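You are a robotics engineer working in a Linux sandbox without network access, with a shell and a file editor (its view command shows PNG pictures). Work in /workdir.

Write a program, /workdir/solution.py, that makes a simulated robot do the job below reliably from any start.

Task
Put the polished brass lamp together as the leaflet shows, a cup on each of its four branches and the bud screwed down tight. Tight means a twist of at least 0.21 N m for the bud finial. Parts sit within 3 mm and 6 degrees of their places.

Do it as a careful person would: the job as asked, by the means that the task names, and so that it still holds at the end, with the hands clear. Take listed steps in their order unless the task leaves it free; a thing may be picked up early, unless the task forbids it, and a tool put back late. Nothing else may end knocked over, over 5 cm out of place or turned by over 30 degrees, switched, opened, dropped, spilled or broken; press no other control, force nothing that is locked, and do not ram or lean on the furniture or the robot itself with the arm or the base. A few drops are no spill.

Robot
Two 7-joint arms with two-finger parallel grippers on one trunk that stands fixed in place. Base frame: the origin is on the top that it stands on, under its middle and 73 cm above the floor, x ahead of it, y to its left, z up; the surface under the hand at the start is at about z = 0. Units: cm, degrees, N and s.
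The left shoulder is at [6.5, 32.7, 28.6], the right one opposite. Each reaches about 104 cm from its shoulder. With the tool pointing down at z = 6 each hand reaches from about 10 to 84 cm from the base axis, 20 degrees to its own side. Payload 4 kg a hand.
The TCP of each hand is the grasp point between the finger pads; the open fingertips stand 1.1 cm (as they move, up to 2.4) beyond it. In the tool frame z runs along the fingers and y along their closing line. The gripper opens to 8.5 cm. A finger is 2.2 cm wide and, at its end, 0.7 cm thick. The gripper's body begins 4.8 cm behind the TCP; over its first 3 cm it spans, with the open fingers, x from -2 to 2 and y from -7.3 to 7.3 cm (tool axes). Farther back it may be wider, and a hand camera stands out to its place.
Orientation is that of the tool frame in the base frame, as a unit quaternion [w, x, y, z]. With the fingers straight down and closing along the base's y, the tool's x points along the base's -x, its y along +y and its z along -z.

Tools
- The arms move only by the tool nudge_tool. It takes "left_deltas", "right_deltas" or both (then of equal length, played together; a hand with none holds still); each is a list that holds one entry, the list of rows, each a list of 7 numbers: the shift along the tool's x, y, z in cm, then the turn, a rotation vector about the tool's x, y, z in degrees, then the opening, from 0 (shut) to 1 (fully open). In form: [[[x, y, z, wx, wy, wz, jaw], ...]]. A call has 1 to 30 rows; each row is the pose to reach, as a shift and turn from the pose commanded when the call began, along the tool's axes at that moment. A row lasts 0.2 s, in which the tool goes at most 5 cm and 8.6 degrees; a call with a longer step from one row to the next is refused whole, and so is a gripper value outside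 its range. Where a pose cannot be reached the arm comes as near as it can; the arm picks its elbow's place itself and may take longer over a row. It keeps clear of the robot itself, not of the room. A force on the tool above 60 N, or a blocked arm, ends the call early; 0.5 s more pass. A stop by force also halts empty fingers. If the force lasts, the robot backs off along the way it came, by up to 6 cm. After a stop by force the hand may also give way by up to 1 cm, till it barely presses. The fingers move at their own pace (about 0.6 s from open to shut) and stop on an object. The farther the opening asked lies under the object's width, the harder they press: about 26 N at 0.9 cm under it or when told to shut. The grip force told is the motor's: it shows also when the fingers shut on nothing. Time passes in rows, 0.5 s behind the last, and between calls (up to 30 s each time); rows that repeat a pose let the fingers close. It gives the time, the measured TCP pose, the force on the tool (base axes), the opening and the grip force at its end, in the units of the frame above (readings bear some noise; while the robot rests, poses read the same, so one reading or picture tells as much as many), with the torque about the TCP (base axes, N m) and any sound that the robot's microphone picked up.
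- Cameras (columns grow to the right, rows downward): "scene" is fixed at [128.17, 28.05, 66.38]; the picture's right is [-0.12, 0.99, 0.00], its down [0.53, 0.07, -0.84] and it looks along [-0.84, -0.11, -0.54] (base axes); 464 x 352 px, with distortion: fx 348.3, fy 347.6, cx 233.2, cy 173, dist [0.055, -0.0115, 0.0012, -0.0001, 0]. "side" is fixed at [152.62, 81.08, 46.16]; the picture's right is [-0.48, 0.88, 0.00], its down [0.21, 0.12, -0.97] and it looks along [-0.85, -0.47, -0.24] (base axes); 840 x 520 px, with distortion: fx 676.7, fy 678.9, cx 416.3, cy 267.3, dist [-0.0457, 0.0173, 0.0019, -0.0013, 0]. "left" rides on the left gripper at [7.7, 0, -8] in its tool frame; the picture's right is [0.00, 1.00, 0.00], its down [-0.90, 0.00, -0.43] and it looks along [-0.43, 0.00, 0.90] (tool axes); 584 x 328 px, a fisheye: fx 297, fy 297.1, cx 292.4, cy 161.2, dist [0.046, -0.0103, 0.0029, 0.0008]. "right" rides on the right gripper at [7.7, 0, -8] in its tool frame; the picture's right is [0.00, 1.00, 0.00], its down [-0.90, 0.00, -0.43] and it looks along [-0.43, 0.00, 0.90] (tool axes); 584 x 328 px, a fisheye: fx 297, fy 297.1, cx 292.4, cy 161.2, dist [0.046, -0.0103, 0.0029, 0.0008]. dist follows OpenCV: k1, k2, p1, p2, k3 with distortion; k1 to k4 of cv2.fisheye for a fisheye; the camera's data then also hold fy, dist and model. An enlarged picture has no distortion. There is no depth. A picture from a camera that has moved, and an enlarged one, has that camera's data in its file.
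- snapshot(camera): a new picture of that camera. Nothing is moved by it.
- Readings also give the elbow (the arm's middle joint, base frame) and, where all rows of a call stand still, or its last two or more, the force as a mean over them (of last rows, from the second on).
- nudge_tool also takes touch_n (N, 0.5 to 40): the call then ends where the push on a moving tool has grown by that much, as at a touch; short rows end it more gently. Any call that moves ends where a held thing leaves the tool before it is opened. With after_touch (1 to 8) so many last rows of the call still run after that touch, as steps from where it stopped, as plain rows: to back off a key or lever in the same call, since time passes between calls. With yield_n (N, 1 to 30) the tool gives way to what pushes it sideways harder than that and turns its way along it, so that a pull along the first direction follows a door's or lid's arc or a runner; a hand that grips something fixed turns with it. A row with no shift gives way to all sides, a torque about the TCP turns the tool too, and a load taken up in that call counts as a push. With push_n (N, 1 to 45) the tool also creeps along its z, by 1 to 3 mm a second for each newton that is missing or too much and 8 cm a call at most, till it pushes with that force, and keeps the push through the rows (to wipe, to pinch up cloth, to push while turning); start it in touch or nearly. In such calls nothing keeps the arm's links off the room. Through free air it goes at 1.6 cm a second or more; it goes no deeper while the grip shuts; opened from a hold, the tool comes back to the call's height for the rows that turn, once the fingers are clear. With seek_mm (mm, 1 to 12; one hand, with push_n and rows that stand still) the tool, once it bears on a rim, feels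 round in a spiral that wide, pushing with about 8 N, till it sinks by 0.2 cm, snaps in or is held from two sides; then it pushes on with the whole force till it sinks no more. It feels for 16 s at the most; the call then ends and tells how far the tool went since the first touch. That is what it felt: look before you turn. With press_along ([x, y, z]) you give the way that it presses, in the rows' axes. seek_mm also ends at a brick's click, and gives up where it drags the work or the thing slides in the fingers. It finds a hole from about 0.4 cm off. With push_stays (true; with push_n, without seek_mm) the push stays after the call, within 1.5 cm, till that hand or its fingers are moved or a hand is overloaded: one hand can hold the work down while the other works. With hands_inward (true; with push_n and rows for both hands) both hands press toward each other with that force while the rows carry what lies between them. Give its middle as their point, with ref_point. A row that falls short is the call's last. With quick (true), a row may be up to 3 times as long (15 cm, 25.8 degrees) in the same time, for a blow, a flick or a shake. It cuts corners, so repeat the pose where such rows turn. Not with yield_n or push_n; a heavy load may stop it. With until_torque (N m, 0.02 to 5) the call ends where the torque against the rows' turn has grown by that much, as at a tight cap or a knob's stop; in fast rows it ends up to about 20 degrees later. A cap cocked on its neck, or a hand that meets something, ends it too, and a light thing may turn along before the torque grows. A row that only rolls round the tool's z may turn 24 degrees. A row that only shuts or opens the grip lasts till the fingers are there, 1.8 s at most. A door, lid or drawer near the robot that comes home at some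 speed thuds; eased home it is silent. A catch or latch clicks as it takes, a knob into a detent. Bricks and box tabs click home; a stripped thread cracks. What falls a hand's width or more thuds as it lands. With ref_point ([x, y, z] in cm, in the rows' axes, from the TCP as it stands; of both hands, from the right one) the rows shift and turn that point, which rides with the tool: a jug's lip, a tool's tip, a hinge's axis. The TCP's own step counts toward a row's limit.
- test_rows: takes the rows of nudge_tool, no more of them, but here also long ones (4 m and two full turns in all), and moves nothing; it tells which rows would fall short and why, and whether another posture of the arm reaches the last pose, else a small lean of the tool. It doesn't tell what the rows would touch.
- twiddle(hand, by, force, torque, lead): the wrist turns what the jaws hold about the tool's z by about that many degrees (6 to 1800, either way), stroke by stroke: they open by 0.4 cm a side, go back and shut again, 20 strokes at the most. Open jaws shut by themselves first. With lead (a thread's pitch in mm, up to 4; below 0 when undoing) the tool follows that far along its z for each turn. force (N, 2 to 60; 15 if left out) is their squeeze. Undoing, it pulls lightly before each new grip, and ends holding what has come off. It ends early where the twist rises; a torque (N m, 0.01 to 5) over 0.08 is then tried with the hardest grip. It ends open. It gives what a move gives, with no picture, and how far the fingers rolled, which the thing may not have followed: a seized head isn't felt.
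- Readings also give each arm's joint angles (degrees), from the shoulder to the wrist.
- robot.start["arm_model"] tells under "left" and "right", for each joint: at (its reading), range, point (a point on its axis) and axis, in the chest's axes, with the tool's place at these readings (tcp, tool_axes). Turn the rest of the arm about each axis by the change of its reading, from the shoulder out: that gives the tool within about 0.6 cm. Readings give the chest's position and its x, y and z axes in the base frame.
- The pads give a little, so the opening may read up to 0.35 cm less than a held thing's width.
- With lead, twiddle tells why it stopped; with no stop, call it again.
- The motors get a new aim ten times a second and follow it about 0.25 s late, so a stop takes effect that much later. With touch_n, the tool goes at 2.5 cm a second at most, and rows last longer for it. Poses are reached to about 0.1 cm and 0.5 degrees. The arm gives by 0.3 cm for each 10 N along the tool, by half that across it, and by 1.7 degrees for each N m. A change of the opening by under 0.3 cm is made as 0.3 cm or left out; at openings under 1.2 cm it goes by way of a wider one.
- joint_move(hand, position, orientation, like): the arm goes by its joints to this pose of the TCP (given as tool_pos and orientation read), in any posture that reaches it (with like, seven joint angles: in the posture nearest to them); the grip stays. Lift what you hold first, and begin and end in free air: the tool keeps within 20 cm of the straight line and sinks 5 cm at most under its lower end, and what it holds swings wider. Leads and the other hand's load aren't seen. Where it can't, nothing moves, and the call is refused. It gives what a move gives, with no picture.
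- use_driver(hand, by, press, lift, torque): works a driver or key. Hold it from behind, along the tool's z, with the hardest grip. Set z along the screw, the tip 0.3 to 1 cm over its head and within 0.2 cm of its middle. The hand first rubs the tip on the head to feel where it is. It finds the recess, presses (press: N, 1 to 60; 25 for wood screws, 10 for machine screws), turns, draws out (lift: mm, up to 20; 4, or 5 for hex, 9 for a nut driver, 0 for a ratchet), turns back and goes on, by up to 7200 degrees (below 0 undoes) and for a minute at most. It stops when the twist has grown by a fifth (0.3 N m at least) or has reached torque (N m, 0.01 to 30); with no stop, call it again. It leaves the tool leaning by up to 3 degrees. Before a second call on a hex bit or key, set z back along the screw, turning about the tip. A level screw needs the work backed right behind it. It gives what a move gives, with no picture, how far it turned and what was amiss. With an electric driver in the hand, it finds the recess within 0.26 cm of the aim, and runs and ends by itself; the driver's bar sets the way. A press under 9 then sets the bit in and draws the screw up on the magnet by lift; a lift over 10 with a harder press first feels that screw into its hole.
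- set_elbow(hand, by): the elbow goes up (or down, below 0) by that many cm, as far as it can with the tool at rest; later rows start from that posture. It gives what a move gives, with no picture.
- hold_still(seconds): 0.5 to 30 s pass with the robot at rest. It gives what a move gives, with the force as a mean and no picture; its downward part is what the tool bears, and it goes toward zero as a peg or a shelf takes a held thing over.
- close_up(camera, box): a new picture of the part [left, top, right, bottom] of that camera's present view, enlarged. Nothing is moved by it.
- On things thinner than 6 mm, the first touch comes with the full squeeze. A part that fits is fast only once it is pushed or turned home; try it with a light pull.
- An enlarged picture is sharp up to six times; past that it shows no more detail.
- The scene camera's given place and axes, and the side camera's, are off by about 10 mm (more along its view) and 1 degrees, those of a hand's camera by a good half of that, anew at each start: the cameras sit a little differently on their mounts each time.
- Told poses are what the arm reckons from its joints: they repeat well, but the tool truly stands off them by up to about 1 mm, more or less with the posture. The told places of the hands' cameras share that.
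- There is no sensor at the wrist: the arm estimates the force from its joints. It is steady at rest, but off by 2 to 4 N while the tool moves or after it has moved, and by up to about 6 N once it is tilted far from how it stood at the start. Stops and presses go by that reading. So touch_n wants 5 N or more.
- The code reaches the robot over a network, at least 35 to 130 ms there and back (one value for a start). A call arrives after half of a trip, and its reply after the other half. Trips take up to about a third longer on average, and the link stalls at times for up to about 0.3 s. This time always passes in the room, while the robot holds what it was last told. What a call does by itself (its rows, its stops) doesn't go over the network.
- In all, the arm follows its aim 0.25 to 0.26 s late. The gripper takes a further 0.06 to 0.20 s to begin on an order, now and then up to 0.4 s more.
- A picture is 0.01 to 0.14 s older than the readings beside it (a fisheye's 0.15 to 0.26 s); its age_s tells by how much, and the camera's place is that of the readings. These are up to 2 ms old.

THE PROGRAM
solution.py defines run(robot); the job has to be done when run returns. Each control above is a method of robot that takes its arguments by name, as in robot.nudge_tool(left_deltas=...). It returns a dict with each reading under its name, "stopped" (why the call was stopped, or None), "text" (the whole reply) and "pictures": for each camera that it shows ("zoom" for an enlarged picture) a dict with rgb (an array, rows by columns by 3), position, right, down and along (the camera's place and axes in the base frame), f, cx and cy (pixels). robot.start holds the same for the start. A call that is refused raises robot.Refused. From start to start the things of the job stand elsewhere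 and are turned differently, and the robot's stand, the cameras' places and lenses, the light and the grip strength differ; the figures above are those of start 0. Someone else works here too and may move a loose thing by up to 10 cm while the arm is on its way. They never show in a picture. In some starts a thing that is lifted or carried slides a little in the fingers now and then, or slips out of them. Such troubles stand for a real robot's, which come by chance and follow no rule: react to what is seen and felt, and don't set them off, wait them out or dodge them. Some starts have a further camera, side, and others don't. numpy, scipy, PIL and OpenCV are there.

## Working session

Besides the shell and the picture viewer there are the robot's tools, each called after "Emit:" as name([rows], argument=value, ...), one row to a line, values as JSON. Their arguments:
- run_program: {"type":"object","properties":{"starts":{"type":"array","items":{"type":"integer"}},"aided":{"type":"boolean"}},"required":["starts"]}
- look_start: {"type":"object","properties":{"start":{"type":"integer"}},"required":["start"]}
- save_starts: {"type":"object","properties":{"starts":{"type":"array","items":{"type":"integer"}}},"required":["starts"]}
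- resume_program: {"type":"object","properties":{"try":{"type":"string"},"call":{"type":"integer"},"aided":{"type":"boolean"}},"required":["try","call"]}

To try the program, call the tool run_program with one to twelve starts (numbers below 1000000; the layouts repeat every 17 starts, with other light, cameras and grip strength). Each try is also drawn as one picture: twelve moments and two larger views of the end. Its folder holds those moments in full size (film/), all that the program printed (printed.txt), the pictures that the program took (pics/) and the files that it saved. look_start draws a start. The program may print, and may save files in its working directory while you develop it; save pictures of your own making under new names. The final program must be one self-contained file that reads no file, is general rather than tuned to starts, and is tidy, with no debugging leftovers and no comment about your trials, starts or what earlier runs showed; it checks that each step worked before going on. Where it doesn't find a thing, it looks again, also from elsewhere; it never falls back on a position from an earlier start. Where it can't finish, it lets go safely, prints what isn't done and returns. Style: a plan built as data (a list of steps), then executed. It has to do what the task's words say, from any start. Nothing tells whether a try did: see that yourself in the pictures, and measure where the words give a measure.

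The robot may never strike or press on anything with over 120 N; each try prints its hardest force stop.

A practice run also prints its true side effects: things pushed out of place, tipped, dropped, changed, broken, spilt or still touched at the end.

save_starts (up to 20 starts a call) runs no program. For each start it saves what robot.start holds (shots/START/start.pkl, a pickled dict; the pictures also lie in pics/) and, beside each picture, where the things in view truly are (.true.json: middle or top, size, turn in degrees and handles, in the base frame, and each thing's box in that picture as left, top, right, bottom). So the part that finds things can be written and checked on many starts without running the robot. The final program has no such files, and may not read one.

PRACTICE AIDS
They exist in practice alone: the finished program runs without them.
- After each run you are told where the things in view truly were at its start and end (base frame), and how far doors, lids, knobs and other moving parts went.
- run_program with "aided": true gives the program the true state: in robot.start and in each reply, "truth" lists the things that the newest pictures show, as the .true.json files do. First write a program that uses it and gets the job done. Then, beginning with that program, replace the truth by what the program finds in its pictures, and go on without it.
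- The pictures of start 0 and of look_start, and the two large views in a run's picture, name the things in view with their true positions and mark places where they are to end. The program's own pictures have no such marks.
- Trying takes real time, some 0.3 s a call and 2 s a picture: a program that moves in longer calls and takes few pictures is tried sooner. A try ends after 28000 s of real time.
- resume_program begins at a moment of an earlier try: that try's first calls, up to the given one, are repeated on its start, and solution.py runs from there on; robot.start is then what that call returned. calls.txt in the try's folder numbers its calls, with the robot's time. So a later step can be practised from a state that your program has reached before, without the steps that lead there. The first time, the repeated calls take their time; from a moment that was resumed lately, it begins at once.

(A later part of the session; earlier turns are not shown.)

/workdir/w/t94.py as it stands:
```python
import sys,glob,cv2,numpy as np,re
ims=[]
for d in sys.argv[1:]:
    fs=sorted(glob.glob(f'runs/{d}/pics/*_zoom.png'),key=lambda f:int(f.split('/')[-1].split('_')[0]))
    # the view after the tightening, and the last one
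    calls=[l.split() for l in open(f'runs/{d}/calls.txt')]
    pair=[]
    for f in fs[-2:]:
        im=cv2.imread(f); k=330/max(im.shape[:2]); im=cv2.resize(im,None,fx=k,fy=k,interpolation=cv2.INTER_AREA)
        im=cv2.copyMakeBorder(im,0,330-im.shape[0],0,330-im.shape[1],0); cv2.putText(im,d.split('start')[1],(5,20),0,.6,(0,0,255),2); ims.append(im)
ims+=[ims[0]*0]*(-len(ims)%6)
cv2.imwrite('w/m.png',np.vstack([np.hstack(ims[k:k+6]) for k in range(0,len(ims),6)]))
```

Emit:
run_program(starts=[231,232,233,234,235,236,237,238])

```text
start 231: the program ran to its end; ended at 1471 s after 717 calls; force stops 0; side effects: none; picture: runs/037_start231/film.png
truly, at the start (base frame, cm): lamp foot middle [32.1, -17.6, 10.1], turned 108.0 degrees; stout lamp stem middle [40.0, -36.0, 2.8], turned -90.0 degrees; branch hub middle [31.0, -36.0, 1.9], turned -90.0 degrees; slim lamp stem middle [40.3, -42.2, 3.3], turned 77.0 degrees; crown dish middle [42.7, -56.4, 2.0], turned -99.0 degrees; lamp branch middle [15.5, 21.4, 0.9], turned 82.0 degrees; lamp branch middle [18.3, 15.5, 1.2], turned -83.0 degrees; lamp branch middle [26.7, 8.6, 3.3], turned -172.0 degrees; lamp branch middle [27.6, 2.4, 3.3], turned -172.0 degrees; wick cup middle [29.0, -45.5, 2.2], turned -90.0 degrees; wick cup middle [29.0, -53.5, 2.2], turned -90.0 degrees; wick cup middle [14.0, -34.3, 1.7], turned -149.0 degrees; wick cup middle [22.5, -45.9, 2.2], turned 60.0 degrees; bud finial middle [41.3, -47.7, 2.0], turned -57.0 degrees; lamp parts board middle [30.5, -45.0, 0.4], turned -90.0 degrees; brass lamp leaflet middle [59.6, -45.5, 13.3], turned -88.0 degrees
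truly, at the end (base frame, cm): lamp foot middle [32.1, -17.6, 10.1], turned 108.0 degrees; stout lamp stem middle [32.1, -17.6, 7.4], turned -122.0 degrees; branch hub middle [32.2, -17.6, 10.5], turned -75.0 degrees; slim lamp stem middle [32.1, -17.6, 14.1], turned 125.0 degrees; crown dish middle [32.1, -17.7, 17.8], turned -38.0 degrees; lamp branch middle [37.7, -16.2, 12.3], turned 15.0 degrees; lamp branch middle [33.6, -23.2, 12.3], turned -75.0 degrees; lamp branch middle [30.7, -12.0, 12.3], turned 105.0 degrees; lamp branch middle [26.6, -19.1, 12.3], turned -165.0 degrees; wick cup middle [23.1, -20.1, 15.2], turned -30.0 degrees; wick cup middle [29.8, -8.6, 15.2], turned -90.0 degrees; wick cup middle [41.2, -15.3, 15.2], turned -121.0 degrees; wick cup middle [34.5, -26.7, 15.2], turned 60.0 degrees; bud finial middle [32.1, -17.6, 21.6], turned 88.0 degrees
The lamp is put together.

start 232: the program ran to its end; ended at 1492 s after 718 calls; force stops 0; side effects: none; picture: runs/037_start232/film.png
truly, at the start (base frame, cm): lamp foot middle [19.3, 2.9, 10.1], turned 110.0 degrees; stout lamp stem middle [44.0, -16.1, 2.8], turned -178.0 degrees; branch hub middle [29.4, -15.9, 1.9], turned 125.0 degrees; slim lamp stem middle [13.5, -37.4, 1.2], turned 89.0 degrees; crown dish middle [41.0, -34.7, 2.0], turned -155.0 degrees; lamp branch middle [18.8, 27.9, 1.2], turned -131.0 degrees; lamp branch middle [20.4, 41.6, 1.5], turned 152.0 degrees; lamp branch middle [20.7, 36.0, 2.7], turned 146.0 degrees; lamp branch middle [36.2, 41.2, 1.1], turned -123.0 degrees; wick cup middle [31.1, -27.7, 2.2], turned -89.0 degrees; wick cup middle [23.9, -36.5, 2.2], turned -9.0 degrees; wick cup middle [13.8, -18.8, 1.7], turned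 139.0 degrees; wick cup middle [21.5, -27.2, 2.2], turned -26.0 degrees; bud finial middle [37.5, -23.0, 3.4], turned -90.0 degrees; brass lamp leaflet middle [60.3, -23.0, 13.3], turned -93.0 degrees; lamp parts board middle [30.5, -25.0, 0.4], turned -90.0 degrees
truly, at the end (base frame, cm): lamp foot middle [19.3, 2.8, 10.1], turned 110.0 degrees; stout lamp stem middle [19.3, 2.9, 7.4], turned -142.0 degrees; branch hub middle [19.3, 2.9, 10.5], turned 135.0 degrees; slim lamp stem middle [19.3, 2.8, 14.1], turned 140.0 degrees; crown dish middle [19.3, 2.9, 17.8], turned -55.0 degrees; lamp branch middle [15.2, 7.0, 12.3], turned 135.0 degrees; lamp branch middle [15.2, -1.2, 12.3], turned -135.0 degrees; lamp branch middle [23.4, 6.9, 12.3], turned 45.0 degrees; lamp branch middle [23.4, -1.2, 12.3], turned -45.0 degrees; wick cup middle [12.6, 9.4, 15.2], turned -145.0 degrees; wick cup middle [12.6, -3.8, 15.2], turned -53.0 degrees; wick cup middle [25.9, -3.7, 15.2], turned -87.0 degrees; wick cup middle [25.9, 9.4, 15.2], turned -11.0 degrees; bud finial middle [19.3, 2.8, 21.6], turned -64.0 degrees
cup 4: the left arm has no way to its grip
The lamp is put together.

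start 233: the program ran to its end; ended at 1455 s after 730 calls; force stops 0; side effects: none; picture: runs/037_start233/film.png
truly, at the start (base frame, cm): lamp foot middle [34.3, 9.8, 10.1], turned 26.0 degrees; stout lamp stem middle [37.4, 36.2, 2.8], turned -143.0 degrees; branch hub middle [46.0, 26.3, 1.9], turned 46.0 degrees; slim lamp stem middle [68.0, 20.9, 1.2], turned 42.0 degrees; crown dish middle [53.3, 46.2, 2.0], turned 67.0 degrees; lamp branch middle [5.5, -9.3, 1.1], turned -131.0 degrees; lamp branch middle [17.3, -22.2, 1.5], turned -116.0 degrees; lamp branch middle [41.4, -14.6, 0.7], turned 97.0 degrees; lamp branch middle [16.7, 0.8, 1.4], turned -109.0 degrees; wick cup middle [57.7, 30.2, 2.2], turned 107.0 degrees; wick cup middle [60.9, 36.2, 2.2], turned 47.0 degrees; wick cup middle [60.9, 17.8, 1.7], turned 45.0 degrees; wick cup middle [71.8, 29.2, 1.7], turned -148.0 degrees; bud finial middle [44.5, 39.8, 2.0], turned 166.0 degrees; brass lamp leaflet middle [37.6, 58.4, 13.3], turned 45.0 degrees; lamp parts board middle [52.6, 32.4, 0.4], turned 46.0 degrees
truly, at the end (base frame, cm): lamp foot middle [34.3, 9.8, 10.1], turned 26.0 degrees; stout lamp stem middle [34.3, 9.8, 7.4], turned -172.0 degrees; branch hub middle [34.3, 9.7, 10.5], turned 60.0 degrees; slim lamp stem middle [34.3, 9.8, 14.1], turned -67.0 degrees; crown dish middle [34.4, 9.8, 17.8], turned -38.0 degrees; lamp branch middle [39.3, 6.8, 12.3], turned -30.0 degrees; lamp branch middle [37.2, 14.7, 12.3], turned 60.0 degrees; lamp branch middle [31.4, 4.7, 12.3], turned -120.0 degrees; lamp branch middle [29.3, 12.6, 12.3], turned 150.0 degrees; wick cup middle [39.0, 17.8, 15.2], turned 77.0 degrees; wick cup middle [26.2, 14.3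, 15.2], turned 47.0 degrees; wick cup middle [29.6, 1.6, 15.2], turned 73.0 degrees; wick cup middle [42.4, 5.0, 15.2], turned 101.0 degrees; bud finial middle [34.3, 9.8, 21.6], turned -172.0 degrees; brass lamp leaflet middle [37.6, 58.4, 13.3], turned 45.0 degrees
The lamp is put together.

start 234: the program ran to its end; ended at 1609 s after 795 calls; force stops 0; side effects: none; picture: runs/037_start234/film.png
truly, at the start (base frame, cm): lamp foot middle [37.2, 5.5, 10.1], turned -126.0 degrees; stout lamp stem middle [34.1, 33.0, 2.8], turned -59.0 degrees; branch hub middle [39.5, 28.0, 1.9], turned 43.0 degrees; slim lamp stem middle [43.9, 22.6, 3.3], turned -35.0 degrees; crown dish middle [45.0, 47.9, 2.0], turned -163.0 degrees; lamp branch middle [-11.5, -6.6, 0.7], turned 38.0 degrees; lamp branch middle [2.7, -22.0, 1.1], turned 28.0 degrees; lamp branch middle [25.6, -4.5, 1.2], turned 179.0 degrees; lamp branch middle [12.7, 2.6, 1.2], turned 28.0 degrees; wick cup middle [47.8, 33.0, 2.2], turned 43.0 degrees; wick cup middle [53.7, 38.4, 2.2], turned 43.0 degrees; wick cup middle [50.2, 24.0, 2.2], turned -135.0 degrees; wick cup middle [61.1, 24.8, 1.7], turned -11.0 degrees; bud finial middle [38.3, 39.1, 2.0], turned 123.0 degrees; lamp parts board middle [46.4, 33.7, 0.4], turned 43.0 degrees; brass lamp leaflet middle [29.5, 56.6, 13.3], turned 45.0 degrees
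truly, at the end (base frame, cm): lamp foot middle [37.2, 5.5, 10.1], turned -126.0 degrees; stout lamp stem middle [37.1, 5.5, 7.4], turned -119.0 degrees; branch hub middle [37.2, 5.6, 10.5], turned 150.0 degrees; slim lamp stem middle [37.1, 5.5, 14.1], turned -64.0 degrees; crown dish middle [37.2, 5.6, 17.8], turned 77.0 degrees; lamp branch middle [40.1, 10.6, 12.3], turned 60.0 degrees; lamp branch middle [32.1, 8.4, 12.3], turned 150.0 degrees; lamp branch middle [34.3, 0.6, 12.3], turned -120.0 degrees; lamp branch middle [42.2, 2.7, 12.3], turned -30.0 degrees; wick cup middle [32.5, -2.5, 15.2], turned -15.0 degrees; wick cup middle [45.3, 0.9, 15.2], turned -47.0 degrees; wick cup middle [29.0, 10.2, 15.2], turned -151.0 degrees; wick cup middle [41.9, 13.6, 15.2], turned -94.0 degrees; bud finial middle [37.2, 5.5, 21.6], turned -50.0 degrees; brass lamp leaflet middle [29.5, 56.6, 13.3], turned 45.0 degrees
hub: the foot is not where it was
The lamp is put together.

start 235: the program ran to its end; ended at 1590 s after 709 calls; force stops 0; side effects: none; picture: runs/037_start235/film.png
truly, at the start (base frame, cm): lamp foot middle [25.1, 12.6, 10.1], turned 17.0 degrees; stout lamp stem middle [34.5, 37.0, 2.8], turned 27.0 degrees; branch hub middle [38.6, 28.9, 1.9], turned 27.0 degrees; slim lamp stem middle [42.9, 23.9, 3.3], turned 106.0 degrees; crown dish middle [49.3, 43.3, 2.0], turned 27.0 degrees; lamp branch middle [-0.9, -15.7, 2.2], turned 71.0 degrees; lamp branch middle [19.2, -12.8, 1.2], turned -8.0 degrees; lamp branch middle [3.2, -20.4, 2.1], turned -116.0 degrees; lamp branch middle [20.4, -8.6, 1.5], turned 20.0 degrees; wick cup middle [46.5, 32.0, 2.2], turned 130.0 degrees; wick cup middle [55.1, 35.1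, 2.2], turned 27.0 degrees; wick cup middle [49.0, 25.0, 2.2], turned -160.0 degrees; wick cup middle [59.0, 25.4, 2.2], turned -146.0 degrees; bud finial middle [42.3, 40.4, 2.0], turned 46.0 degrees; brass lamp leaflet middle [28.3, 56.4, 13.3], turned 47.0 degrees; lamp parts board middle [46.9, 32.6, 0.4], turned 27.0 degrees
truly, at the end (base frame, cm): lamp foot middle [25.1, 12.6, 10.1], turned 17.0 degrees; stout lamp stem middle [25.0, 12.6, 7.4], turned 55.0 degrees; branch hub middle [25.1, 12.6, 10.5], turned 75.0 degrees; slim lamp stem middle [25.1, 12.7, 14.1], turned 92.0 degrees; crown dish middle [25.1, 12.6, 17.8], turned -92.0 degrees; lamp branch middle [23.6, 7.0, 12.3], turned -105.0 degrees; lamp branch middle [19.5, 14.1, 12.3], turned 165.0 degrees; lamp branch middle [30.7, 11.1, 12.3], turned -15.0 degrees; lamp branch middle [26.6, 18.2, 12.3], turned 75.0 degrees; wick cup middle [16.1, 15.0, 15.2], turned -170.0 degrees; wick cup middle [34.1, 10.1, 15.2], turned -33.0 degrees; wick cup middle [27.6, 21.6, 15.2], turned -161.0 degrees; wick cup middle [22.7, 3.6, 15.2], turned -161.0 degrees; bud finial middle [25.1, 12.6, 21.6], turned 9.0 degrees; brass lamp leaflet middle [28.3, 56.4, 13.3], turned 47.0 degrees
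branch 3: the left arm has no way to its grip
branch 3: the left arm has no way to its grip
cup 3: the cup has shifted
The lamp is put together.

start 236: the program ran to its end; ended at 1562 s after 744 calls; force stops 0; side effects: none; picture: runs/037_start236/film.png
truly, at the start (base frame, cm): lamp foot middle [19.5, 3.8, 10.1], turned -27.0 degrees; stout lamp stem middle [41.8, -18.7, 2.8], turned -101.0 degrees; branch hub middle [25.8, -16.7, 1.9], turned -94.0 degrees; slim lamp stem middle [21.7, -28.0, 3.3], turned -62.0 degrees; crown dish middle [40.8, -35.4, 2.0], turned 178.0 degrees; lamp branch middle [22.5, 42.1, 1.3], turned -90.0 degrees; lamp branch middle [34.5, 40.6, 2.1], turned 2.0 degrees; lamp branch middle [32.8, 22.3, 2.5], turned -168.0 degrees; lamp branch middle [17.5, 21.7, 1.5], turned -18.0 degrees; wick cup middle [29.2, -26.0, 2.2], turned -101.0 degrees; wick cup middle [27.1, -35.9, 2.2], turned 146.0 degrees; wick cup middle [15.0, -18.7, 1.7], turned -124.0 degrees; wick cup middle [13.7, -31.3, 1.7], turned -55.0 degrees; bud finial middle [44.6, -24.3, 2.0], turned 30.0 degrees; brass lamp leaflet middle [60.0, -31.5, 13.3], turned -93.0 degrees; lamp parts board middle [30.8, -25.8, 0.4], turned -101.0 degrees
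truly, at the end (base frame, cm): lamp foot middle [19.5, 3.8, 10.1], turned -27.0 degrees; stout lamp stem middle [19.5, 3.9, 7.4], turned -128.0 degrees; branch hub middle [19.5, 3.8, 10.5], turned -120.0 degrees; slim lamp stem middle [19.5, 3.9, 14.1], turned -78.0 degrees; crown dish middle [19.5, 3.9, 17.8], turned -69.0 degrees; lamp branch middle [24.5, 1.0, 12.3], turned -30.0 degrees; lamp branch middle [14.4, 6.7, 12.3], turned 150.0 degrees; lamp branch middle [22.3, 8.9, 12.3], turned 60.0 degrees; lamp branch middle [16.6, -1.2, 12.3], turned -120.0 degrees; wick cup middle [24.1, 11.9, 15.2], turned -42.0 degrees; wick cup middle [11.3, 8.5, 15.2], turned 72.0 degrees; wick cup middle [14.8, -4.3, 15.2], turned -95.0 degrees; wick cup middle [27.6, -0.8, 15.2], turned -62.0 degrees; bud finial middle [19.5, 3.8, 21.6], turned -69.0 degrees
cup 3: the left arm has no way to its grip
cup 4: the fingers met something on their way to the cup
cup 4: the fingers met something on their way to the cup
cup 4: the cup is not where it was
The lamp is put together.

start 237: the program ran to its end; ended at 1390 s after 676 calls; force stops 0; side effects: none; picture: runs/037_start237/film.png
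truly, at the start (base frame, cm): lamp foot middle [17.9, -5.7, 10.1], turned -147.0 degrees; stout lamp stem middle [41.3, -30.5, 2.8], turned 50.0 degrees; branch hub middle [31.0, -24.9, 1.9], turned -91.0 degrees; slim lamp stem middle [17.9, -28.3, 3.3], turned -35.0 degrees; crown dish middle [38.6, -41.0, 2.0], turned -91.0 degrees; lamp branch middle [16.4, 24.9, 1.2], turned -126.0 degrees; lamp branch middle [31.0, 31.1, 2.7], turned 76.0 degrees; lamp branch middle [32.4, 21.0, 2.5], turned 132.0 degrees; lamp branch middle [44.3, 1.0, 0.7], turned 152.0 degrees; wick cup middle [28.8, -34.3, 2.2], turned -91.0 degrees; wick cup middle [28.6, -42.3, 2.2], turned -91.0 degrees; wick cup middle [18.9, -36.5, 2.2], turned 152.0 degrees; wick cup middle [17.5, -44.6, 2.2], turned -177.0 degrees; bud finial middle [33.8, -32.4, 2.0], turned 131.0 degrees; brass lamp leaflet middle [61.0, -38.4, 13.3], turned -90.0 degrees; lamp parts board middle [30.3, -33.9, 0.4], turned -91.0 degrees
truly, at the end (base frame, cm): lamp foot middle [17.9, -5.7, 10.1], turned -147.0 degrees; stout lamp stem middle [18.0, -5.7, 7.4], turned 4.0 degrees; branch hub middle [17.9, -5.7, 10.5], turned -149.0 degrees; slim lamp stem middle [17.9, -5.7, 14.1], turned -64.0 degrees; crown dish middle [17.9, -5.7, 17.8], turned -97.0 degrees; lamp branch middle [13.0, -8.7, 12.3], turned -149.0 degrees; lamp branch middle [14.9, -0.8, 12.3], turned 121.0 degrees; lamp branch middle [22.9, -2.7, 12.3], turned 31.0 degrees; lamp branch middle [20.9, -10.7, 12.3], turned -59.0 degrees; wick cup middle [13.0, 2.2, 15.2], turned -151.0 degrees; wick cup middle [22.7, -13.7, 15.2], turned -47.0 degrees; wick cup middle [25.9, -0.9, 15.2], turned 137.0 degrees; wick cup middle [10.0, -10.6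, 15.2], turned 123.0 degrees; bud finial middle [17.9, -5.7, 21.6], turned 21.0 degrees
The lamp is put together.

start 238: the program ran to its end; ended at 1444 s after 686 calls; force stops 0; side effects: none; picture: runs/037_start238/film.png
truly, at the start (base frame, cm): lamp foot middle [32.4, 10.4, 10.1], turned -60.0 degrees; stout lamp stem middle [40.2, 36.6, 2.8], turned -137.0 degrees; branch hub middle [46.6, 26.8, 1.9], turned 115.0 degrees; slim lamp stem middle [54.7, 24.0, 3.3], turned 35.0 degrees; crown dish middle [51.6, 43.2, 2.0], turned 41.0 degrees; lamp branch middle [4.6, -12.8, 2.7], turned -136.0 degrees; lamp branch middle [17.9, -22.5, 1.2], turned -157.0 degrees; lamp branch middle [18.4, -12.0, 2.7], turned -77.0 degrees; lamp branch middle [25.7, -7.9, 1.3], turned 125.0 degrees; wick cup middle [53.3, 31.4, 2.2], turned 41.0 degrees; wick cup middle [59.3, 36.6, 2.2], turned 41.0 degrees; wick cup middle [61.8, 20.1, 1.4], turned -133.0 degrees; wick cup middle [67.1, 32.7, 2.2], turned 55.0 degrees; bud finial middle [48.8, 35.5, 2.0], turned 77.0 degrees; brass lamp leaflet middle [36.9, 57.4, 13.3], turned 47.0 degrees; lamp parts board middle [52.0, 32.1, 0.4], turned 41.0 degrees
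truly, at the end (base frame, cm): lamp foot middle [32.4, 10.5, 10.1], turned -60.0 degrees; stout lamp stem middle [32.4, 10.5, 7.4], turned -154.0 degrees; branch hub middle [32.4, 10.5, 10.5], turned 60.0 degrees; slim lamp stem middle [32.4, 10.4, 14.1], turned 5.0 degrees; crown dish middle [32.3, 10.4, 17.8], turned 11.0 degrees; lamp branch middle [35.3, 15.5, 12.3], turned 60.0 degrees; lamp branch middle [27.4, 13.3, 12.3], turned 150.0 degrees; lamp branch middle [37.4, 7.6, 12.3], turned -30.0 degrees; lamp branch middle [29.5, 5.4, 12.3], turned -120.0 degrees; wick cup middle [40.5, 5.8, 15.2], turned -19.0 degrees; wick cup middle [37.1, 18.5, 15.2], turned 41.0 degrees; wick cup middle [27.8, 2.4, 15.2], turned -178.0 degrees; wick cup middle [24.3, 15.1, 15.2], turned -35.0 degrees; bud finial middle [32.4, 10.5, 21.6], turned 25.0 degrees; brass lamp leaflet middle [36.9, 57.4, 13.3], turned 47.0 degrees
branch 2: the left arm has no way to its grip
The lamp is put together.
```

```bash
cd /workdir && python w/t94.py 037_start231 037_start232 037_start233 037_start234 037_start235 037_start236 037_start237 037_start238; for s in 231 232 233 234 235 236 237 238; do echo == $s; grep -n -i twiddle runs/037_start$s/calls.txt | cut -c1-220; done
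```

```text
== 231
520:520 998.5 s twiddle
521:521 1057.9 s twiddle
522:522 1117.5 s twiddle
523:523 1139.0 s twiddle
524:524 1143.8 s twiddle
== 232
542:542 1058.8 s twiddle
543:543 1120.2 s twiddle
544:544 1161.6 s twiddle
545:545 1172.9 s twiddle
546:546 1183.9 s twiddle
== 233
548:548 1020.3 s twiddle
549:549 1079.9 s twiddle
550:550 1128.8 s twiddle
551:551 1140.3 s twiddle
552:552 1151.9 s twiddle
== 234
618:618 1166.8 s twiddle
619:619 1228.3 s twiddle
620:620 1281.3 s twiddle
621:621 1292.5 s twiddle
622:622 1304.1 s twiddle
== 235
523:523 1070.2 s twiddle
524:524 1143.5 s twiddle
525:525 1197.0 s twiddle
526:526 1208.5 s twiddle
527:527 1220.2 s twiddle
== 236
498:498 967.2 s twiddle
499:499 1026.4 s twiddle
500:500 1078.8 s twiddle
501:501 1090.3 s twiddle
502:502 1101.8 s twiddle
== 237
503:503 978.0 s twiddle
504:504 1037.5 s twiddle
505:505 1102.6 s twiddle
506:506 1114.0 s twiddle
507:507 1125.4 s twiddle
== 238
504:504 1007.4 s twiddle
505:505 1069.2 s twiddle
506:506 1134.7 s twiddle
507:507 1146.1 s twiddle
508:508 1151.0 s twiddle
```

View /workdir/w/m.png

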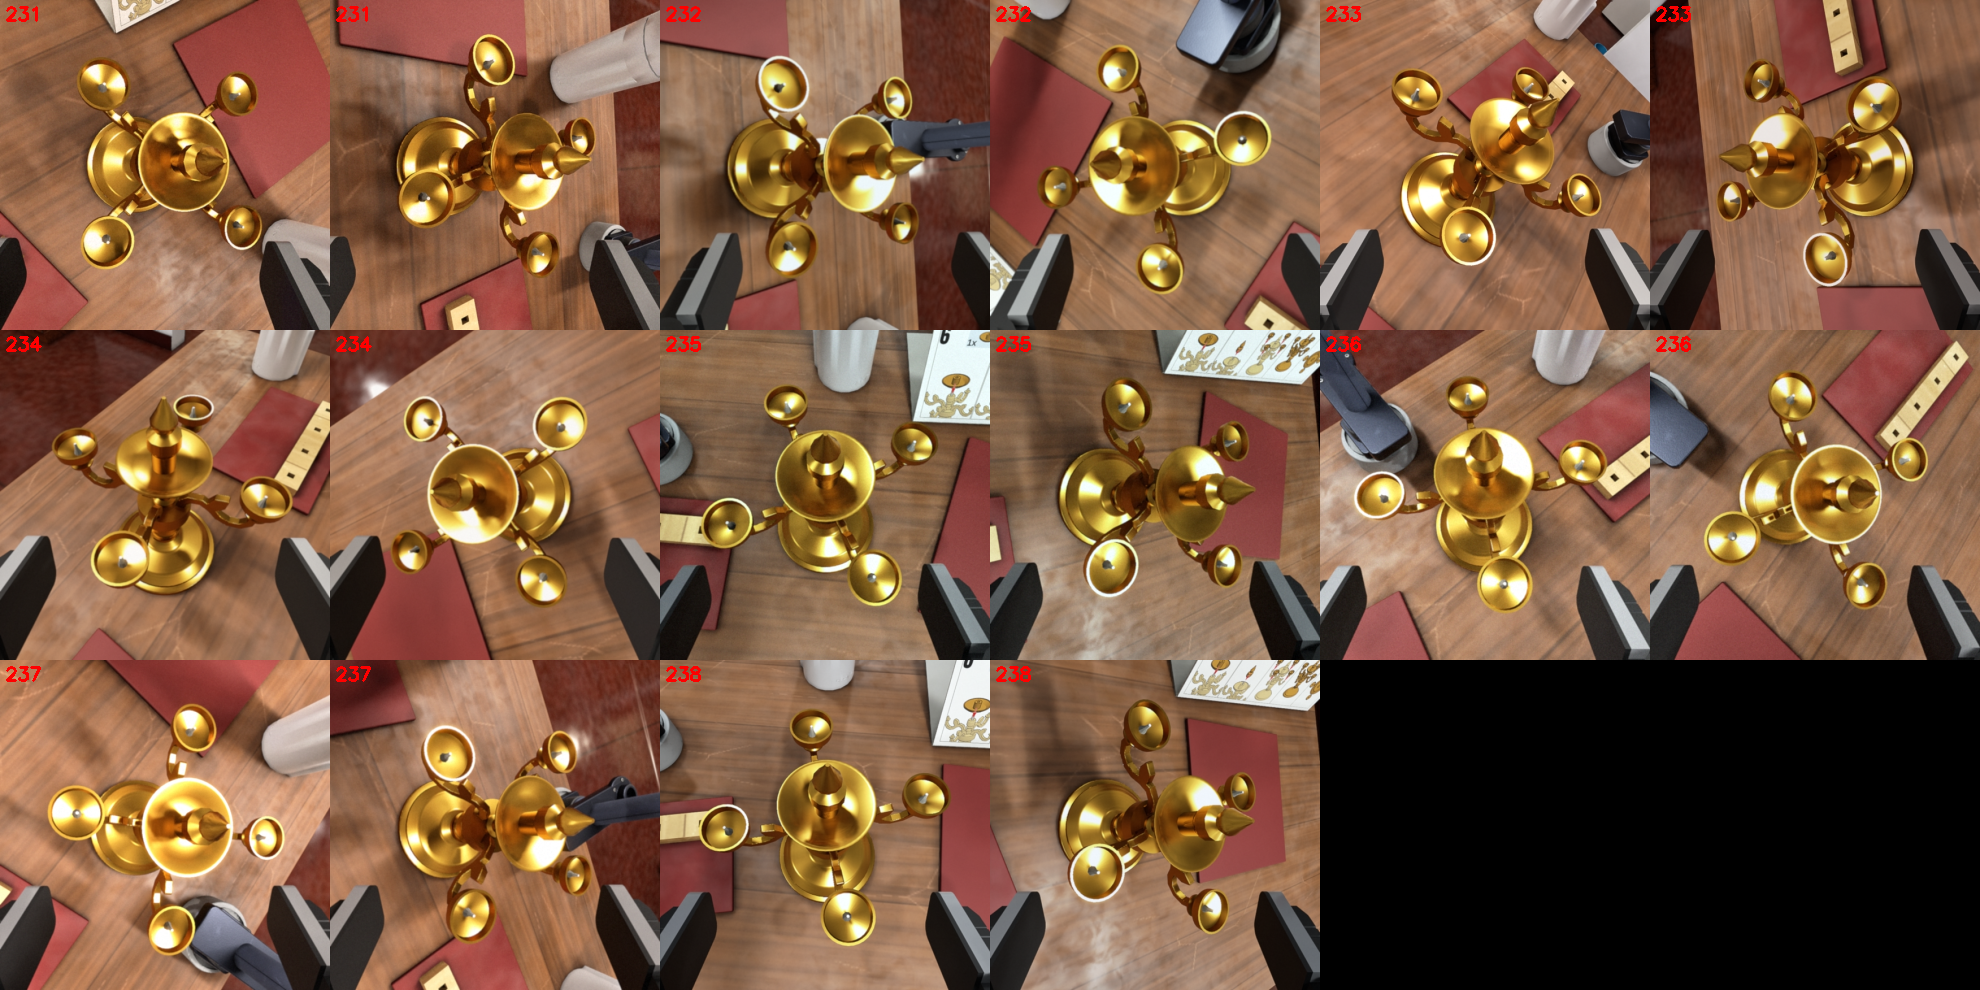

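```bash
cd /workdir && grep -n -i -E "open\(|pickle|imread|imwrite|np\.load|np\.save|truth|#DEV|trial|start [0-9]|debug|TODO|earlier run" solution.py; echo ---; grep -n -E "^import|^from" solution.py; echo ---; grep -n -B12 -A40 "robot.twiddle" solution.py | sed -n 1,110p; echo ---; grep -n -B14 -A6 "met something on their way" solution.py; echo ---; cat runs/037_start236/printed.txt
```

```text
822:    def open(self, start, end):
872:                    if barred or (a, b) not in checked and not self.open(nodes[a], nodes[b]):
2339:                    trial = Thing(part.shape, shift(height * Z) @ seat.matched(part.pose))
2340:                    pose = locate(trial, views, (0.1, 0.1, 0.4, 2, 2, 10))
---
7:from contextlib import suppress
8:from copy import copy
9:from dataclasses import dataclass, field, replace
10:from functools import cache, lru_cache
11:from itertools import islice, product
13:import cv2
14:import numpy as np
15:from scipy.optimize import least_squares, linear_sum_assignment
16:from scipy.sparse.csgraph import dijkstra
17:from scipy.spatial.distance import cdist
18:from scipy.spatial.transform import Rotation
---
964-        """Go straight up to this height, if nothing known is in the way."""
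965-        poses = between(self.aim, shift(max(height - self.aim[2, 3], 0) * Z) @ self.aim, 2.5, 5)
966-        room = clearance(placed(np.array([self.aim, *poses]), self.spheres()), self.obstacles())
967-        if room.min() >= min(room[0], 0) - 0.05:
968-            self.glide(poses)
969-
970-    def set_fingers(self, opening):
971-        self.opening = opening
972-        self.glide([self.aim] * 2)
973-
974-    def twiddle(self, degrees, torque):
975-        """Screw on what is between the fingers. Gives how far they rolled, and whether the torque was reached."""
976:        reply = self.robot.twiddle(hand=self.side, by=degrees, force=20, torque=torque, lead=PITCH)
977-        self.read(reply)
978-        self.aim, self.settled = self.pose, False
979-        return reply["fingers rolled"], "twist" in (reply["stopped"] or "")
980-
981-    def prepare(self, opening):
982-        """Set the empty fingers, after going home if there is no room for that here."""
983-        room = clearance(placed(self.pose, hand_spheres(opening)), self.obstacles(), GRAZE)
984-        if opening > self.opening and room < 0.3:
985-            self.park()
986-        if opening != self.opening:
987-            self.set_fingers(opening)
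988-
989-    @property
990-    def fingers(self):
991-        return Thing(fingers(round(self.width, 1)), self.pose)
992-
993-    def spheres(self):
994-        """The hand with what it holds, in the tool's frame."""
995-        own = hand_spheres(round(self.width, 1))
996-        return np.concatenate([own, placed(self.hold, part_spheres(self.held.shape))]) if self.held else own
997-
998-    def body(self, berth=3.0):
999-        """The whole arm, as an obstacle to the other one."""
1000-        return Balls(np.concatenate([placed(self.pose, self.spheres()), self.arm.links(self.posture)]), berth)
1001-
1002-    def obstacles(self):
1003-        return [*self.scene.things(self.held, self.other.held), self.other.body()]
1004-
1005-    def postures(self, tools, obstacles):
1006-        """For each pose of the tool the best clear posture, and its cost (infinite where there is none)."""
1007-        options, strain = self.arm.solve(tools)
1008-        strain[hand_gaps(tools, self.spheres(), obstacles, self.scene.floor).min(0) < Route.MARGIN] = np.inf
1009-        fair = np.isfinite(strain)
1010-        clear = self.arm.link_gaps(options[fair], obstacles, self.scene.floor).min(0) >= Route.MARGIN
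1011-        strain[fair] += np.where(clear, 0, np.inf)
1012-        costs = strain + abs(options - self.posture).max(-1) / 150
1013-        return options[np.arange(len(tools)), costs.argmin(1)], costs.min(1)
1014-
1015-    def travel(self, posture):
1016-        """Swing the arm to a posture, clear of all that is known. Tells whether there was a way."""
---
1923-        views.append(glance(hand, part))
1924-        if len(views) == 1 and part.shape in (STOUT, HUB, SLIM):
1925-            tell_ends_apart(part, views)
1926-        follow(part, views, leeway)
1927-        if leeway is LAID:
1928-            part.pose = hand.scene.rested(part.shape, part.pose)
1929-        part.sure = fit(views[-1:], part.shape, part.pose, ASKEW, NEAR)[1] > SEEN / 2      # it is still there
1930-        if not part.sure or not close(part.pose @ tool, stance.contact, 0.6, 8):
1931-            hand.slide(stance.contact @ shift(-BACK * Z))
1932-            raise Trouble(f"the {part.shape.name} has shifted")
1933-        hand.slide(part.pose @ tool @ shift(-back * Z))
1934-    if not hand.slide(part.pose @ tool, 0.3, touch_n=8):
1935-        part.sure = False
1936-        hand.slide(hand.aim @ shift(-BACK * Z), 1.5)
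1937:        raise Trouble(f"the fingers met something on their way to the {part.shape.name}")
1938-    return inverse(tool)
1939-
1940-
1941-def grasp(stance, part, leeway):
1942-    hand, hold = stance.hand, come_in(stance, part, leeway)
1943-    hand.set_fingers(0)
---
cup 3: the left arm has no way to its grip
cup 4: the fingers met something on their way to the cup
cup 4: the fingers met something on their way to the cup
cup 4: the cup is not where it was
The lamp is put together.
```

View /workdir/runs/037_start236/film.png

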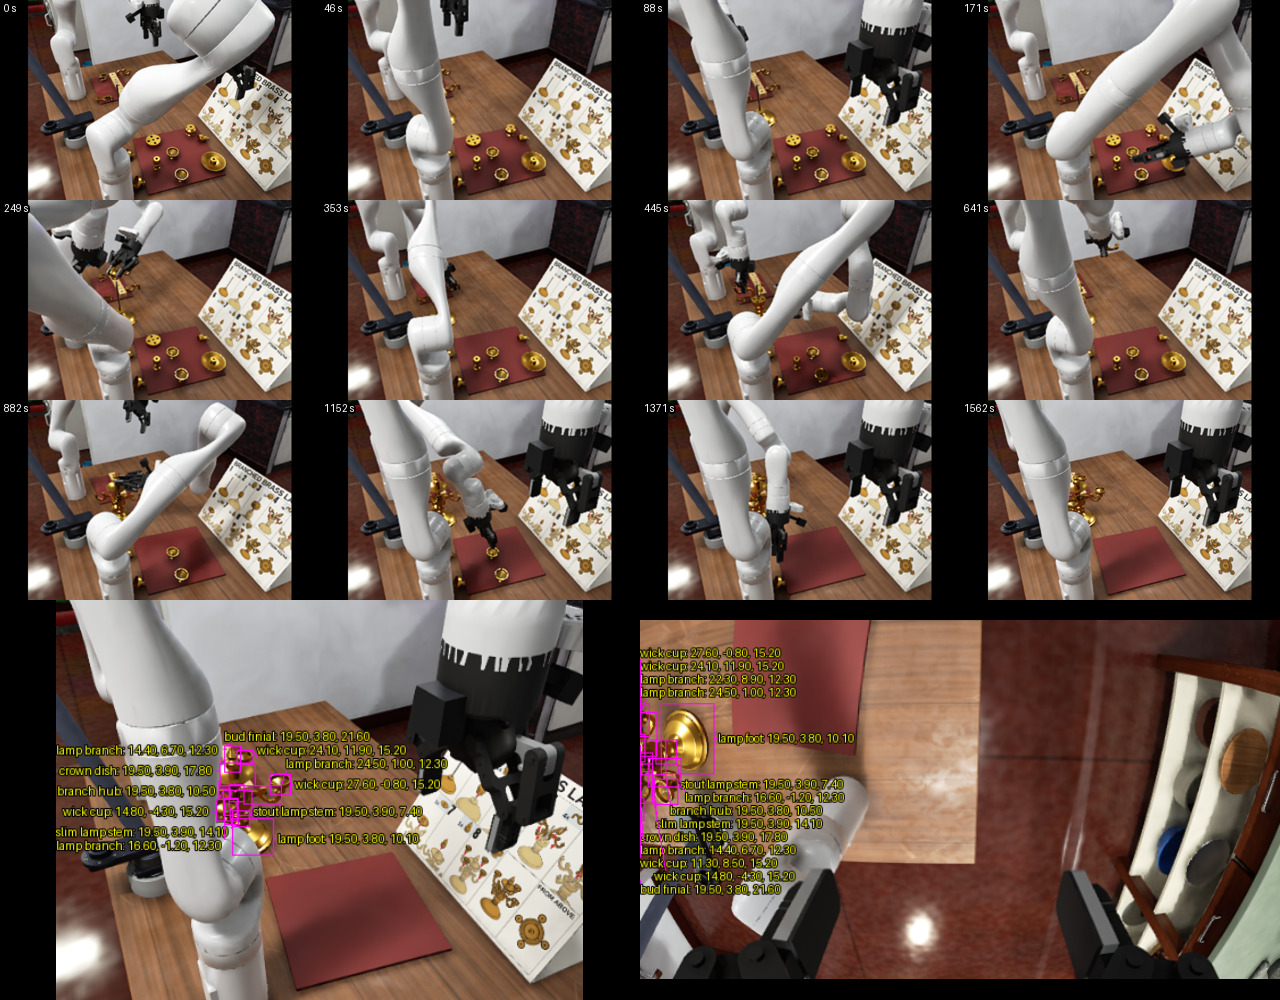

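```bash
cd /workdir && grep -n -A42 "^def tighten\|^def screw" solution.py | sed -n 1,90p; grep -n "TIGHT\b" solution.py | head; echo; sed -n '640,744p' runs/037_start236/calls.txt | cut -c1-150 | grep -v "nudge_tool$" | head -70; cat w/t95.py
```

```text
2182:def screw_down(hands, bud, torque):
2183-    """Turn the bud from above till it stands firm against more than the torque. Tells whether it did."""
2184-    upright = [grip for grip in grips(BUD) if grip.tool[2, 2] < -0.999 and abs(grip.tool[0, 3]) < 0.1]
2185-    stance = at_lamp(hands, bud, [grip for grip in upright if grip.width > 3], 0)
2186-    hand, firm = stance.hand, False
2187-    come_in(stance, bud, ALOFT)
2188-    hand.grip = stance.grip
2189-    for margin in (1.45, 1.45, 1.45, 1.45, 1.45, 1.3, 1.3, 1.2, 1.2):       # less, should the fingers slip
2190-        rolled, stopped = hand.twiddle(1800, margin * torque)
2191-        if firm := stopped and rolled < 20:
2192-            hand.twiddle(10, 1.8 * torque)
2193-            break
2194-    hand.opening = stance.grip.opening
2195-    hand.slide(hand.aim @ shift(-BACK * Z), 1.5)
2196-    return firm
2197-
2198-
2199-# ------------------------------------------------------------------------------------------------------ job
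2200-
2201-ATTEMPTS = 36       # how often a step may grip, put down or look again before the job is given up
2202-
2203-
2204-@dataclass
2205-class Survey:
2206-    """Find the foot, on which all else is built, and the loose parts."""
2207-    name: str
2208-
2209-    def advance(self, job):
2210-        """Do the next thing that the step needs. Tells whether the step is over."""
2211-        find_loose(job.hands, KIT, get_bearings(job.hands))
2212-        job.built[self.name] = job.scene.lamp[0]
2213-        return True
2214-
2215-
2216-@dataclass
2217-class Put:
2218-    """Put a part on what an earlier step put in place: at this pose in its frame, from so high above it."""
2219-    name: str
2220-    shape: Shape
2221-    on: str
2222-    at: np.ndarray
2223-    depth: float
2224-

640 1396.6 s hold_still
641 1396.7 s close_up
643 1404.0 s joint_move
644 1408.4 s joint_move
645 1409.5 s hold_still
646 1409.6 s close_up
648 1411.7 s hold_still
649 1411.8 s close_up
654 1420.5 s joint_move
655 1423.4 s joint_move
656 1424.5 s hold_still
657 1424.7 s close_up
658 1429.6 s joint_move
659 1430.7 s hold_still
660 1430.8 s close_up
661 1435.5 s joint_move
662 1438.6 s joint_move
664 1446.1 s joint_move
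665 1447.2 s hold_still
666 1447.3 s close_up
668 1449.5 s hold_still
669 1449.6 s close_up
674 1457.9 s hold_still
675 1458.0 s close_up
676 1461.1 s joint_move
677 1462.2 s hold_still
678 1462.3 s close_up
683 1470.9 s hold_still
684 1471.0 s close_up
685 1476.3 s joint_move
686 1477.4 s hold_still
687 1477.5 s close_up
689 1481.7 s joint_move
690 1482.8 s hold_still
691 1482.9 s close_up
692 1487.0 s joint_move
693 1488.1 s hold_still
694 1488.2 s close_up
696 1493.8 s joint_move
697 1495.9 s joint_move
698 1499.3 s joint_move
699 1500.5 s hold_still
700 1500.5 s close_up
702 1502.7 s hold_still
703 1502.8 s close_up
708 1511.2 s hold_still
709 1511.3 s close_up
710 1513.5 s joint_move
711 1515.9 s joint_move
712 1517.0 s hold_still
713 1517.1 s close_up
714 1520.7 s joint_move
715 1521.8 s hold_still
716 1521.9 s close_up
718 1524.3 s hold_still
719 1524.4 s close_up
720 1524.5 s close_up
721 1529.0 s joint_move
722 1530.1 s hold_still
723 1530.2 s close_up
724 1530.3 s close_up
729 1537.6 s close_up
732 1541.1 s close_up
733 1547.3 s joint_move
735 1550.3 s joint_move
736 1551.3 s hold_still
737 1551.5 s close_up
738 1554.2 s joint_move
739 1555.3 s hold_still
740 1555.4 s close_up
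import sys,glob,cv2,numpy as np
d=sys.argv[1]; lo,hi=map(int,sys.argv[2:4]); S=int(sys.argv[4]) if len(sys.argv)>4 else 250
calls=[l.split() for l in open(f'runs/{d}/calls.txt')]; cl=[int(c[0]) for c in calls if c[3]=='close_up']
fs=sorted(glob.glob(f'runs/{d}/pics/*_zoom.png'),key=lambda f:int(f.split('/')[-1].split('_')[0])); print(len(cl),len(fs)); ims=[]
for n,f in zip(cl[::-1],fs[::-1]):
    if lo<=n<=hi:
        im=cv2.imread(f); k=S/max(im.shape[:2]); im=cv2.resize(im,None,fx=k,fy=k,interpolation=cv2.INTER_AREA)
        im=cv2.copyMakeBorder(im,0,S-im.shape[0],0,S-im.shape[1],0); cv2.putText(im,str(n),(5,20),0,.6,(0,0,255),2); ims.insert(0,im)
ims+=[ims[0]*0]*(-len(ims)%7)
cv2.imwrite('w/m.png',np.vstack([np.hstack(ims[k:k+7]) for k in range(0,len(ims),7)]))
```

```bash
cd /workdir && python w/t95.py 037_start236 635 725 280
```

```text
215 215
```

View /workdir/w/m.png

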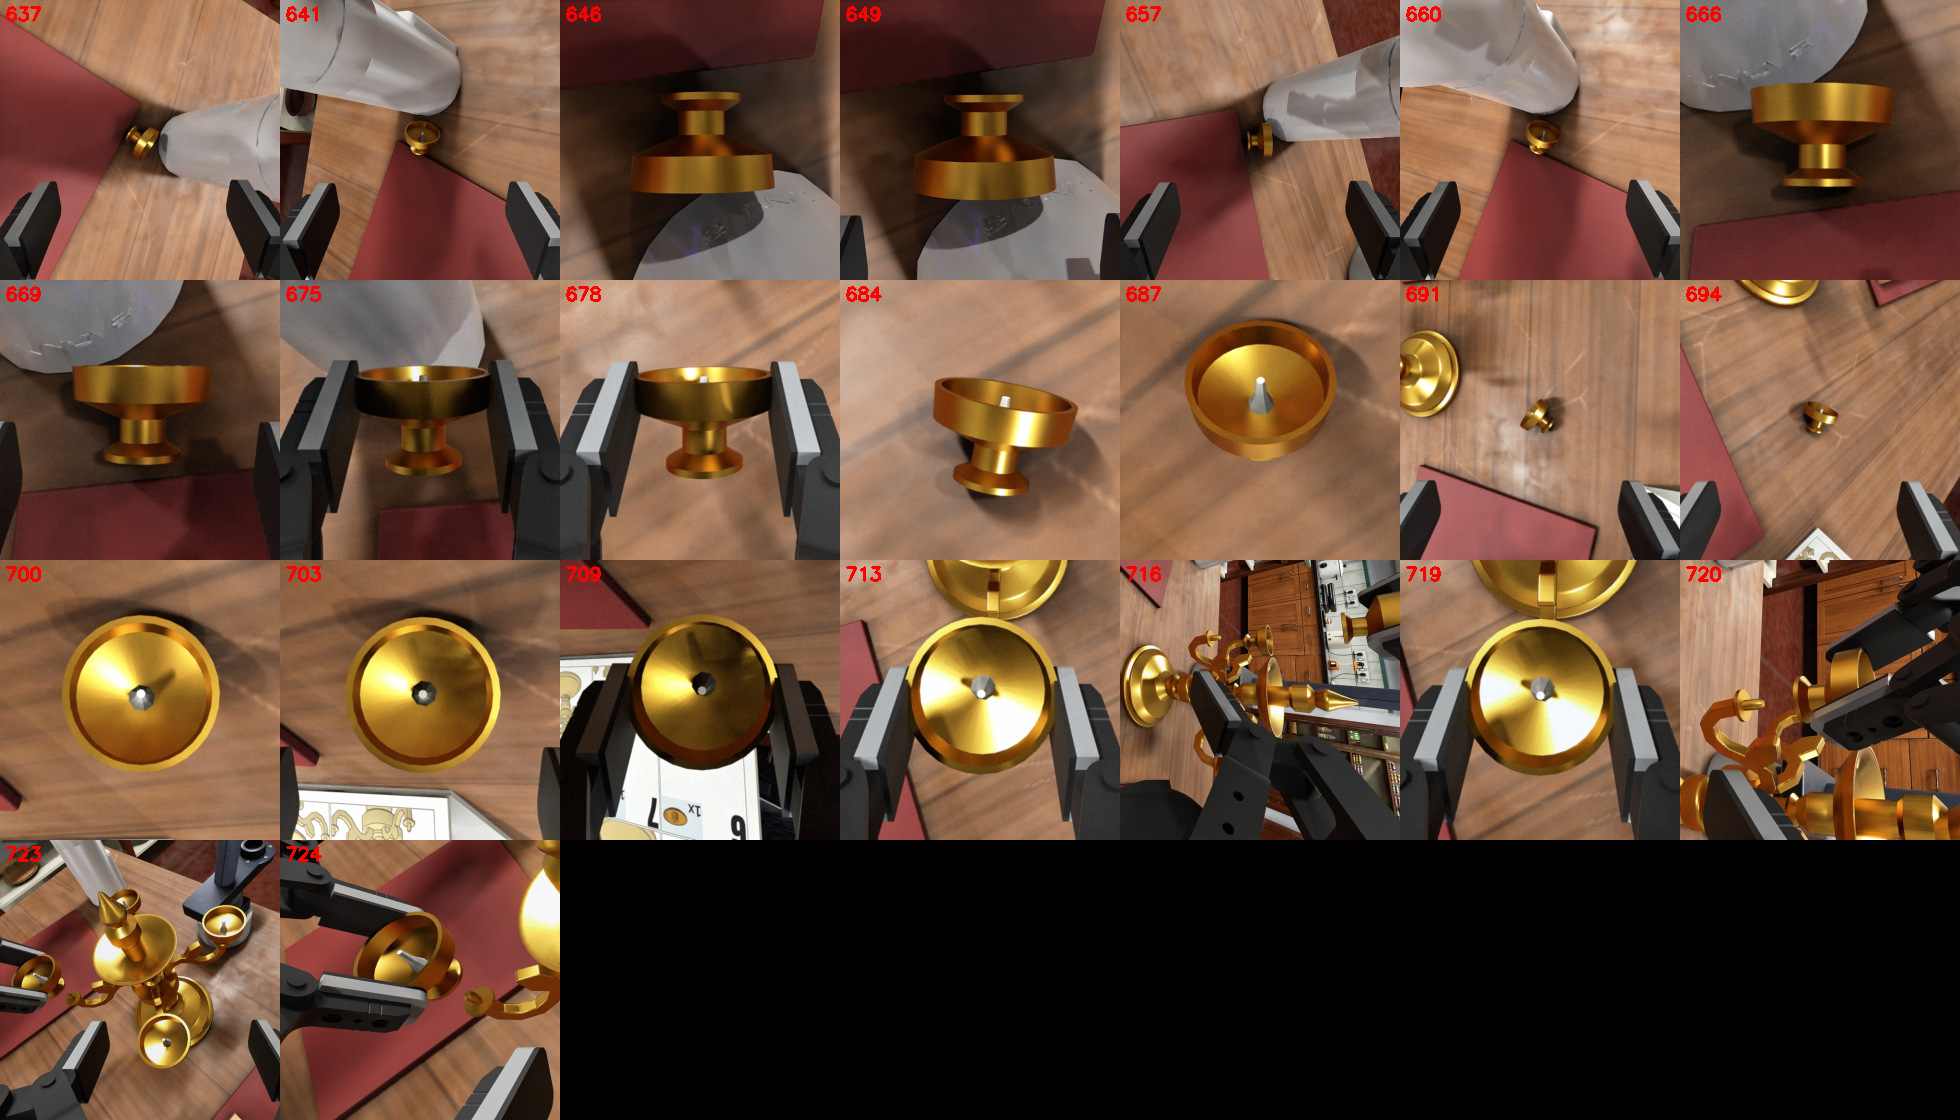

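```bash
cd /workdir && for d in runs/036_start* runs/037_start*; do echo "== $(basename $d): $(tr '\n' '|' < $d/printed.txt)"; done; grep -n -B6 -A2 "slipped" solution.py | sed -n 1,70p; cmp solution.py w/final3.py && echo unchanged
```

```text
== 036_start222: branch 3: the branch has left the fingers|cup 4: the cup is not where it was|The lamp is put together.|
== 036_start223: The lamp is put together.|
== 036_start224: slim stem: the slim stem has shifted|slim stem: the slim stem has left the fingers|The lamp is put together.|
== 036_start225: The lamp is put together.|
== 036_start226: slim stem: the slim stem is not seen in the fingers|The lamp is put together.|
== 036_start227: hub: the hub has left the fingers|bud: the bud is not where it was|cup 2: the cup has left the fingers|The lamp is put together.|
== 036_start228: The lamp is put together.|
== 036_start229: The lamp is put together.|
== 036_start230: branch 4: the fingers missed the branch|branch 4: the fingers missed the branch|dish: the dish has left the fingers|The lamp is put together.|
== 037_start231: The lamp is put together.|
== 037_start232: cup 4: the left arm has no way to its grip|The lamp is put together.|
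== 037_start233: The lamp is put together.|
== 037_start234: hub: the foot is not where it was|The lamp is put together.|
== 037_start235: branch 3: the left arm has no way to its grip|branch 3: the left arm has no way to its grip|cup 3: the cup has shifted|The lamp is put together.|
== 037_start236: cup 3: the left arm has no way to its grip|cup 4: the fingers met something on their way to the cup|cup 4: the fingers met something on their way to the cup|cup 4: the cup is not where it was|The lamp is put together.|
== 037_start237: The lamp is put together.|
== 037_start238: branch 2: the left arm has no way to its grip|The lamp is put together.|
unchanged
```

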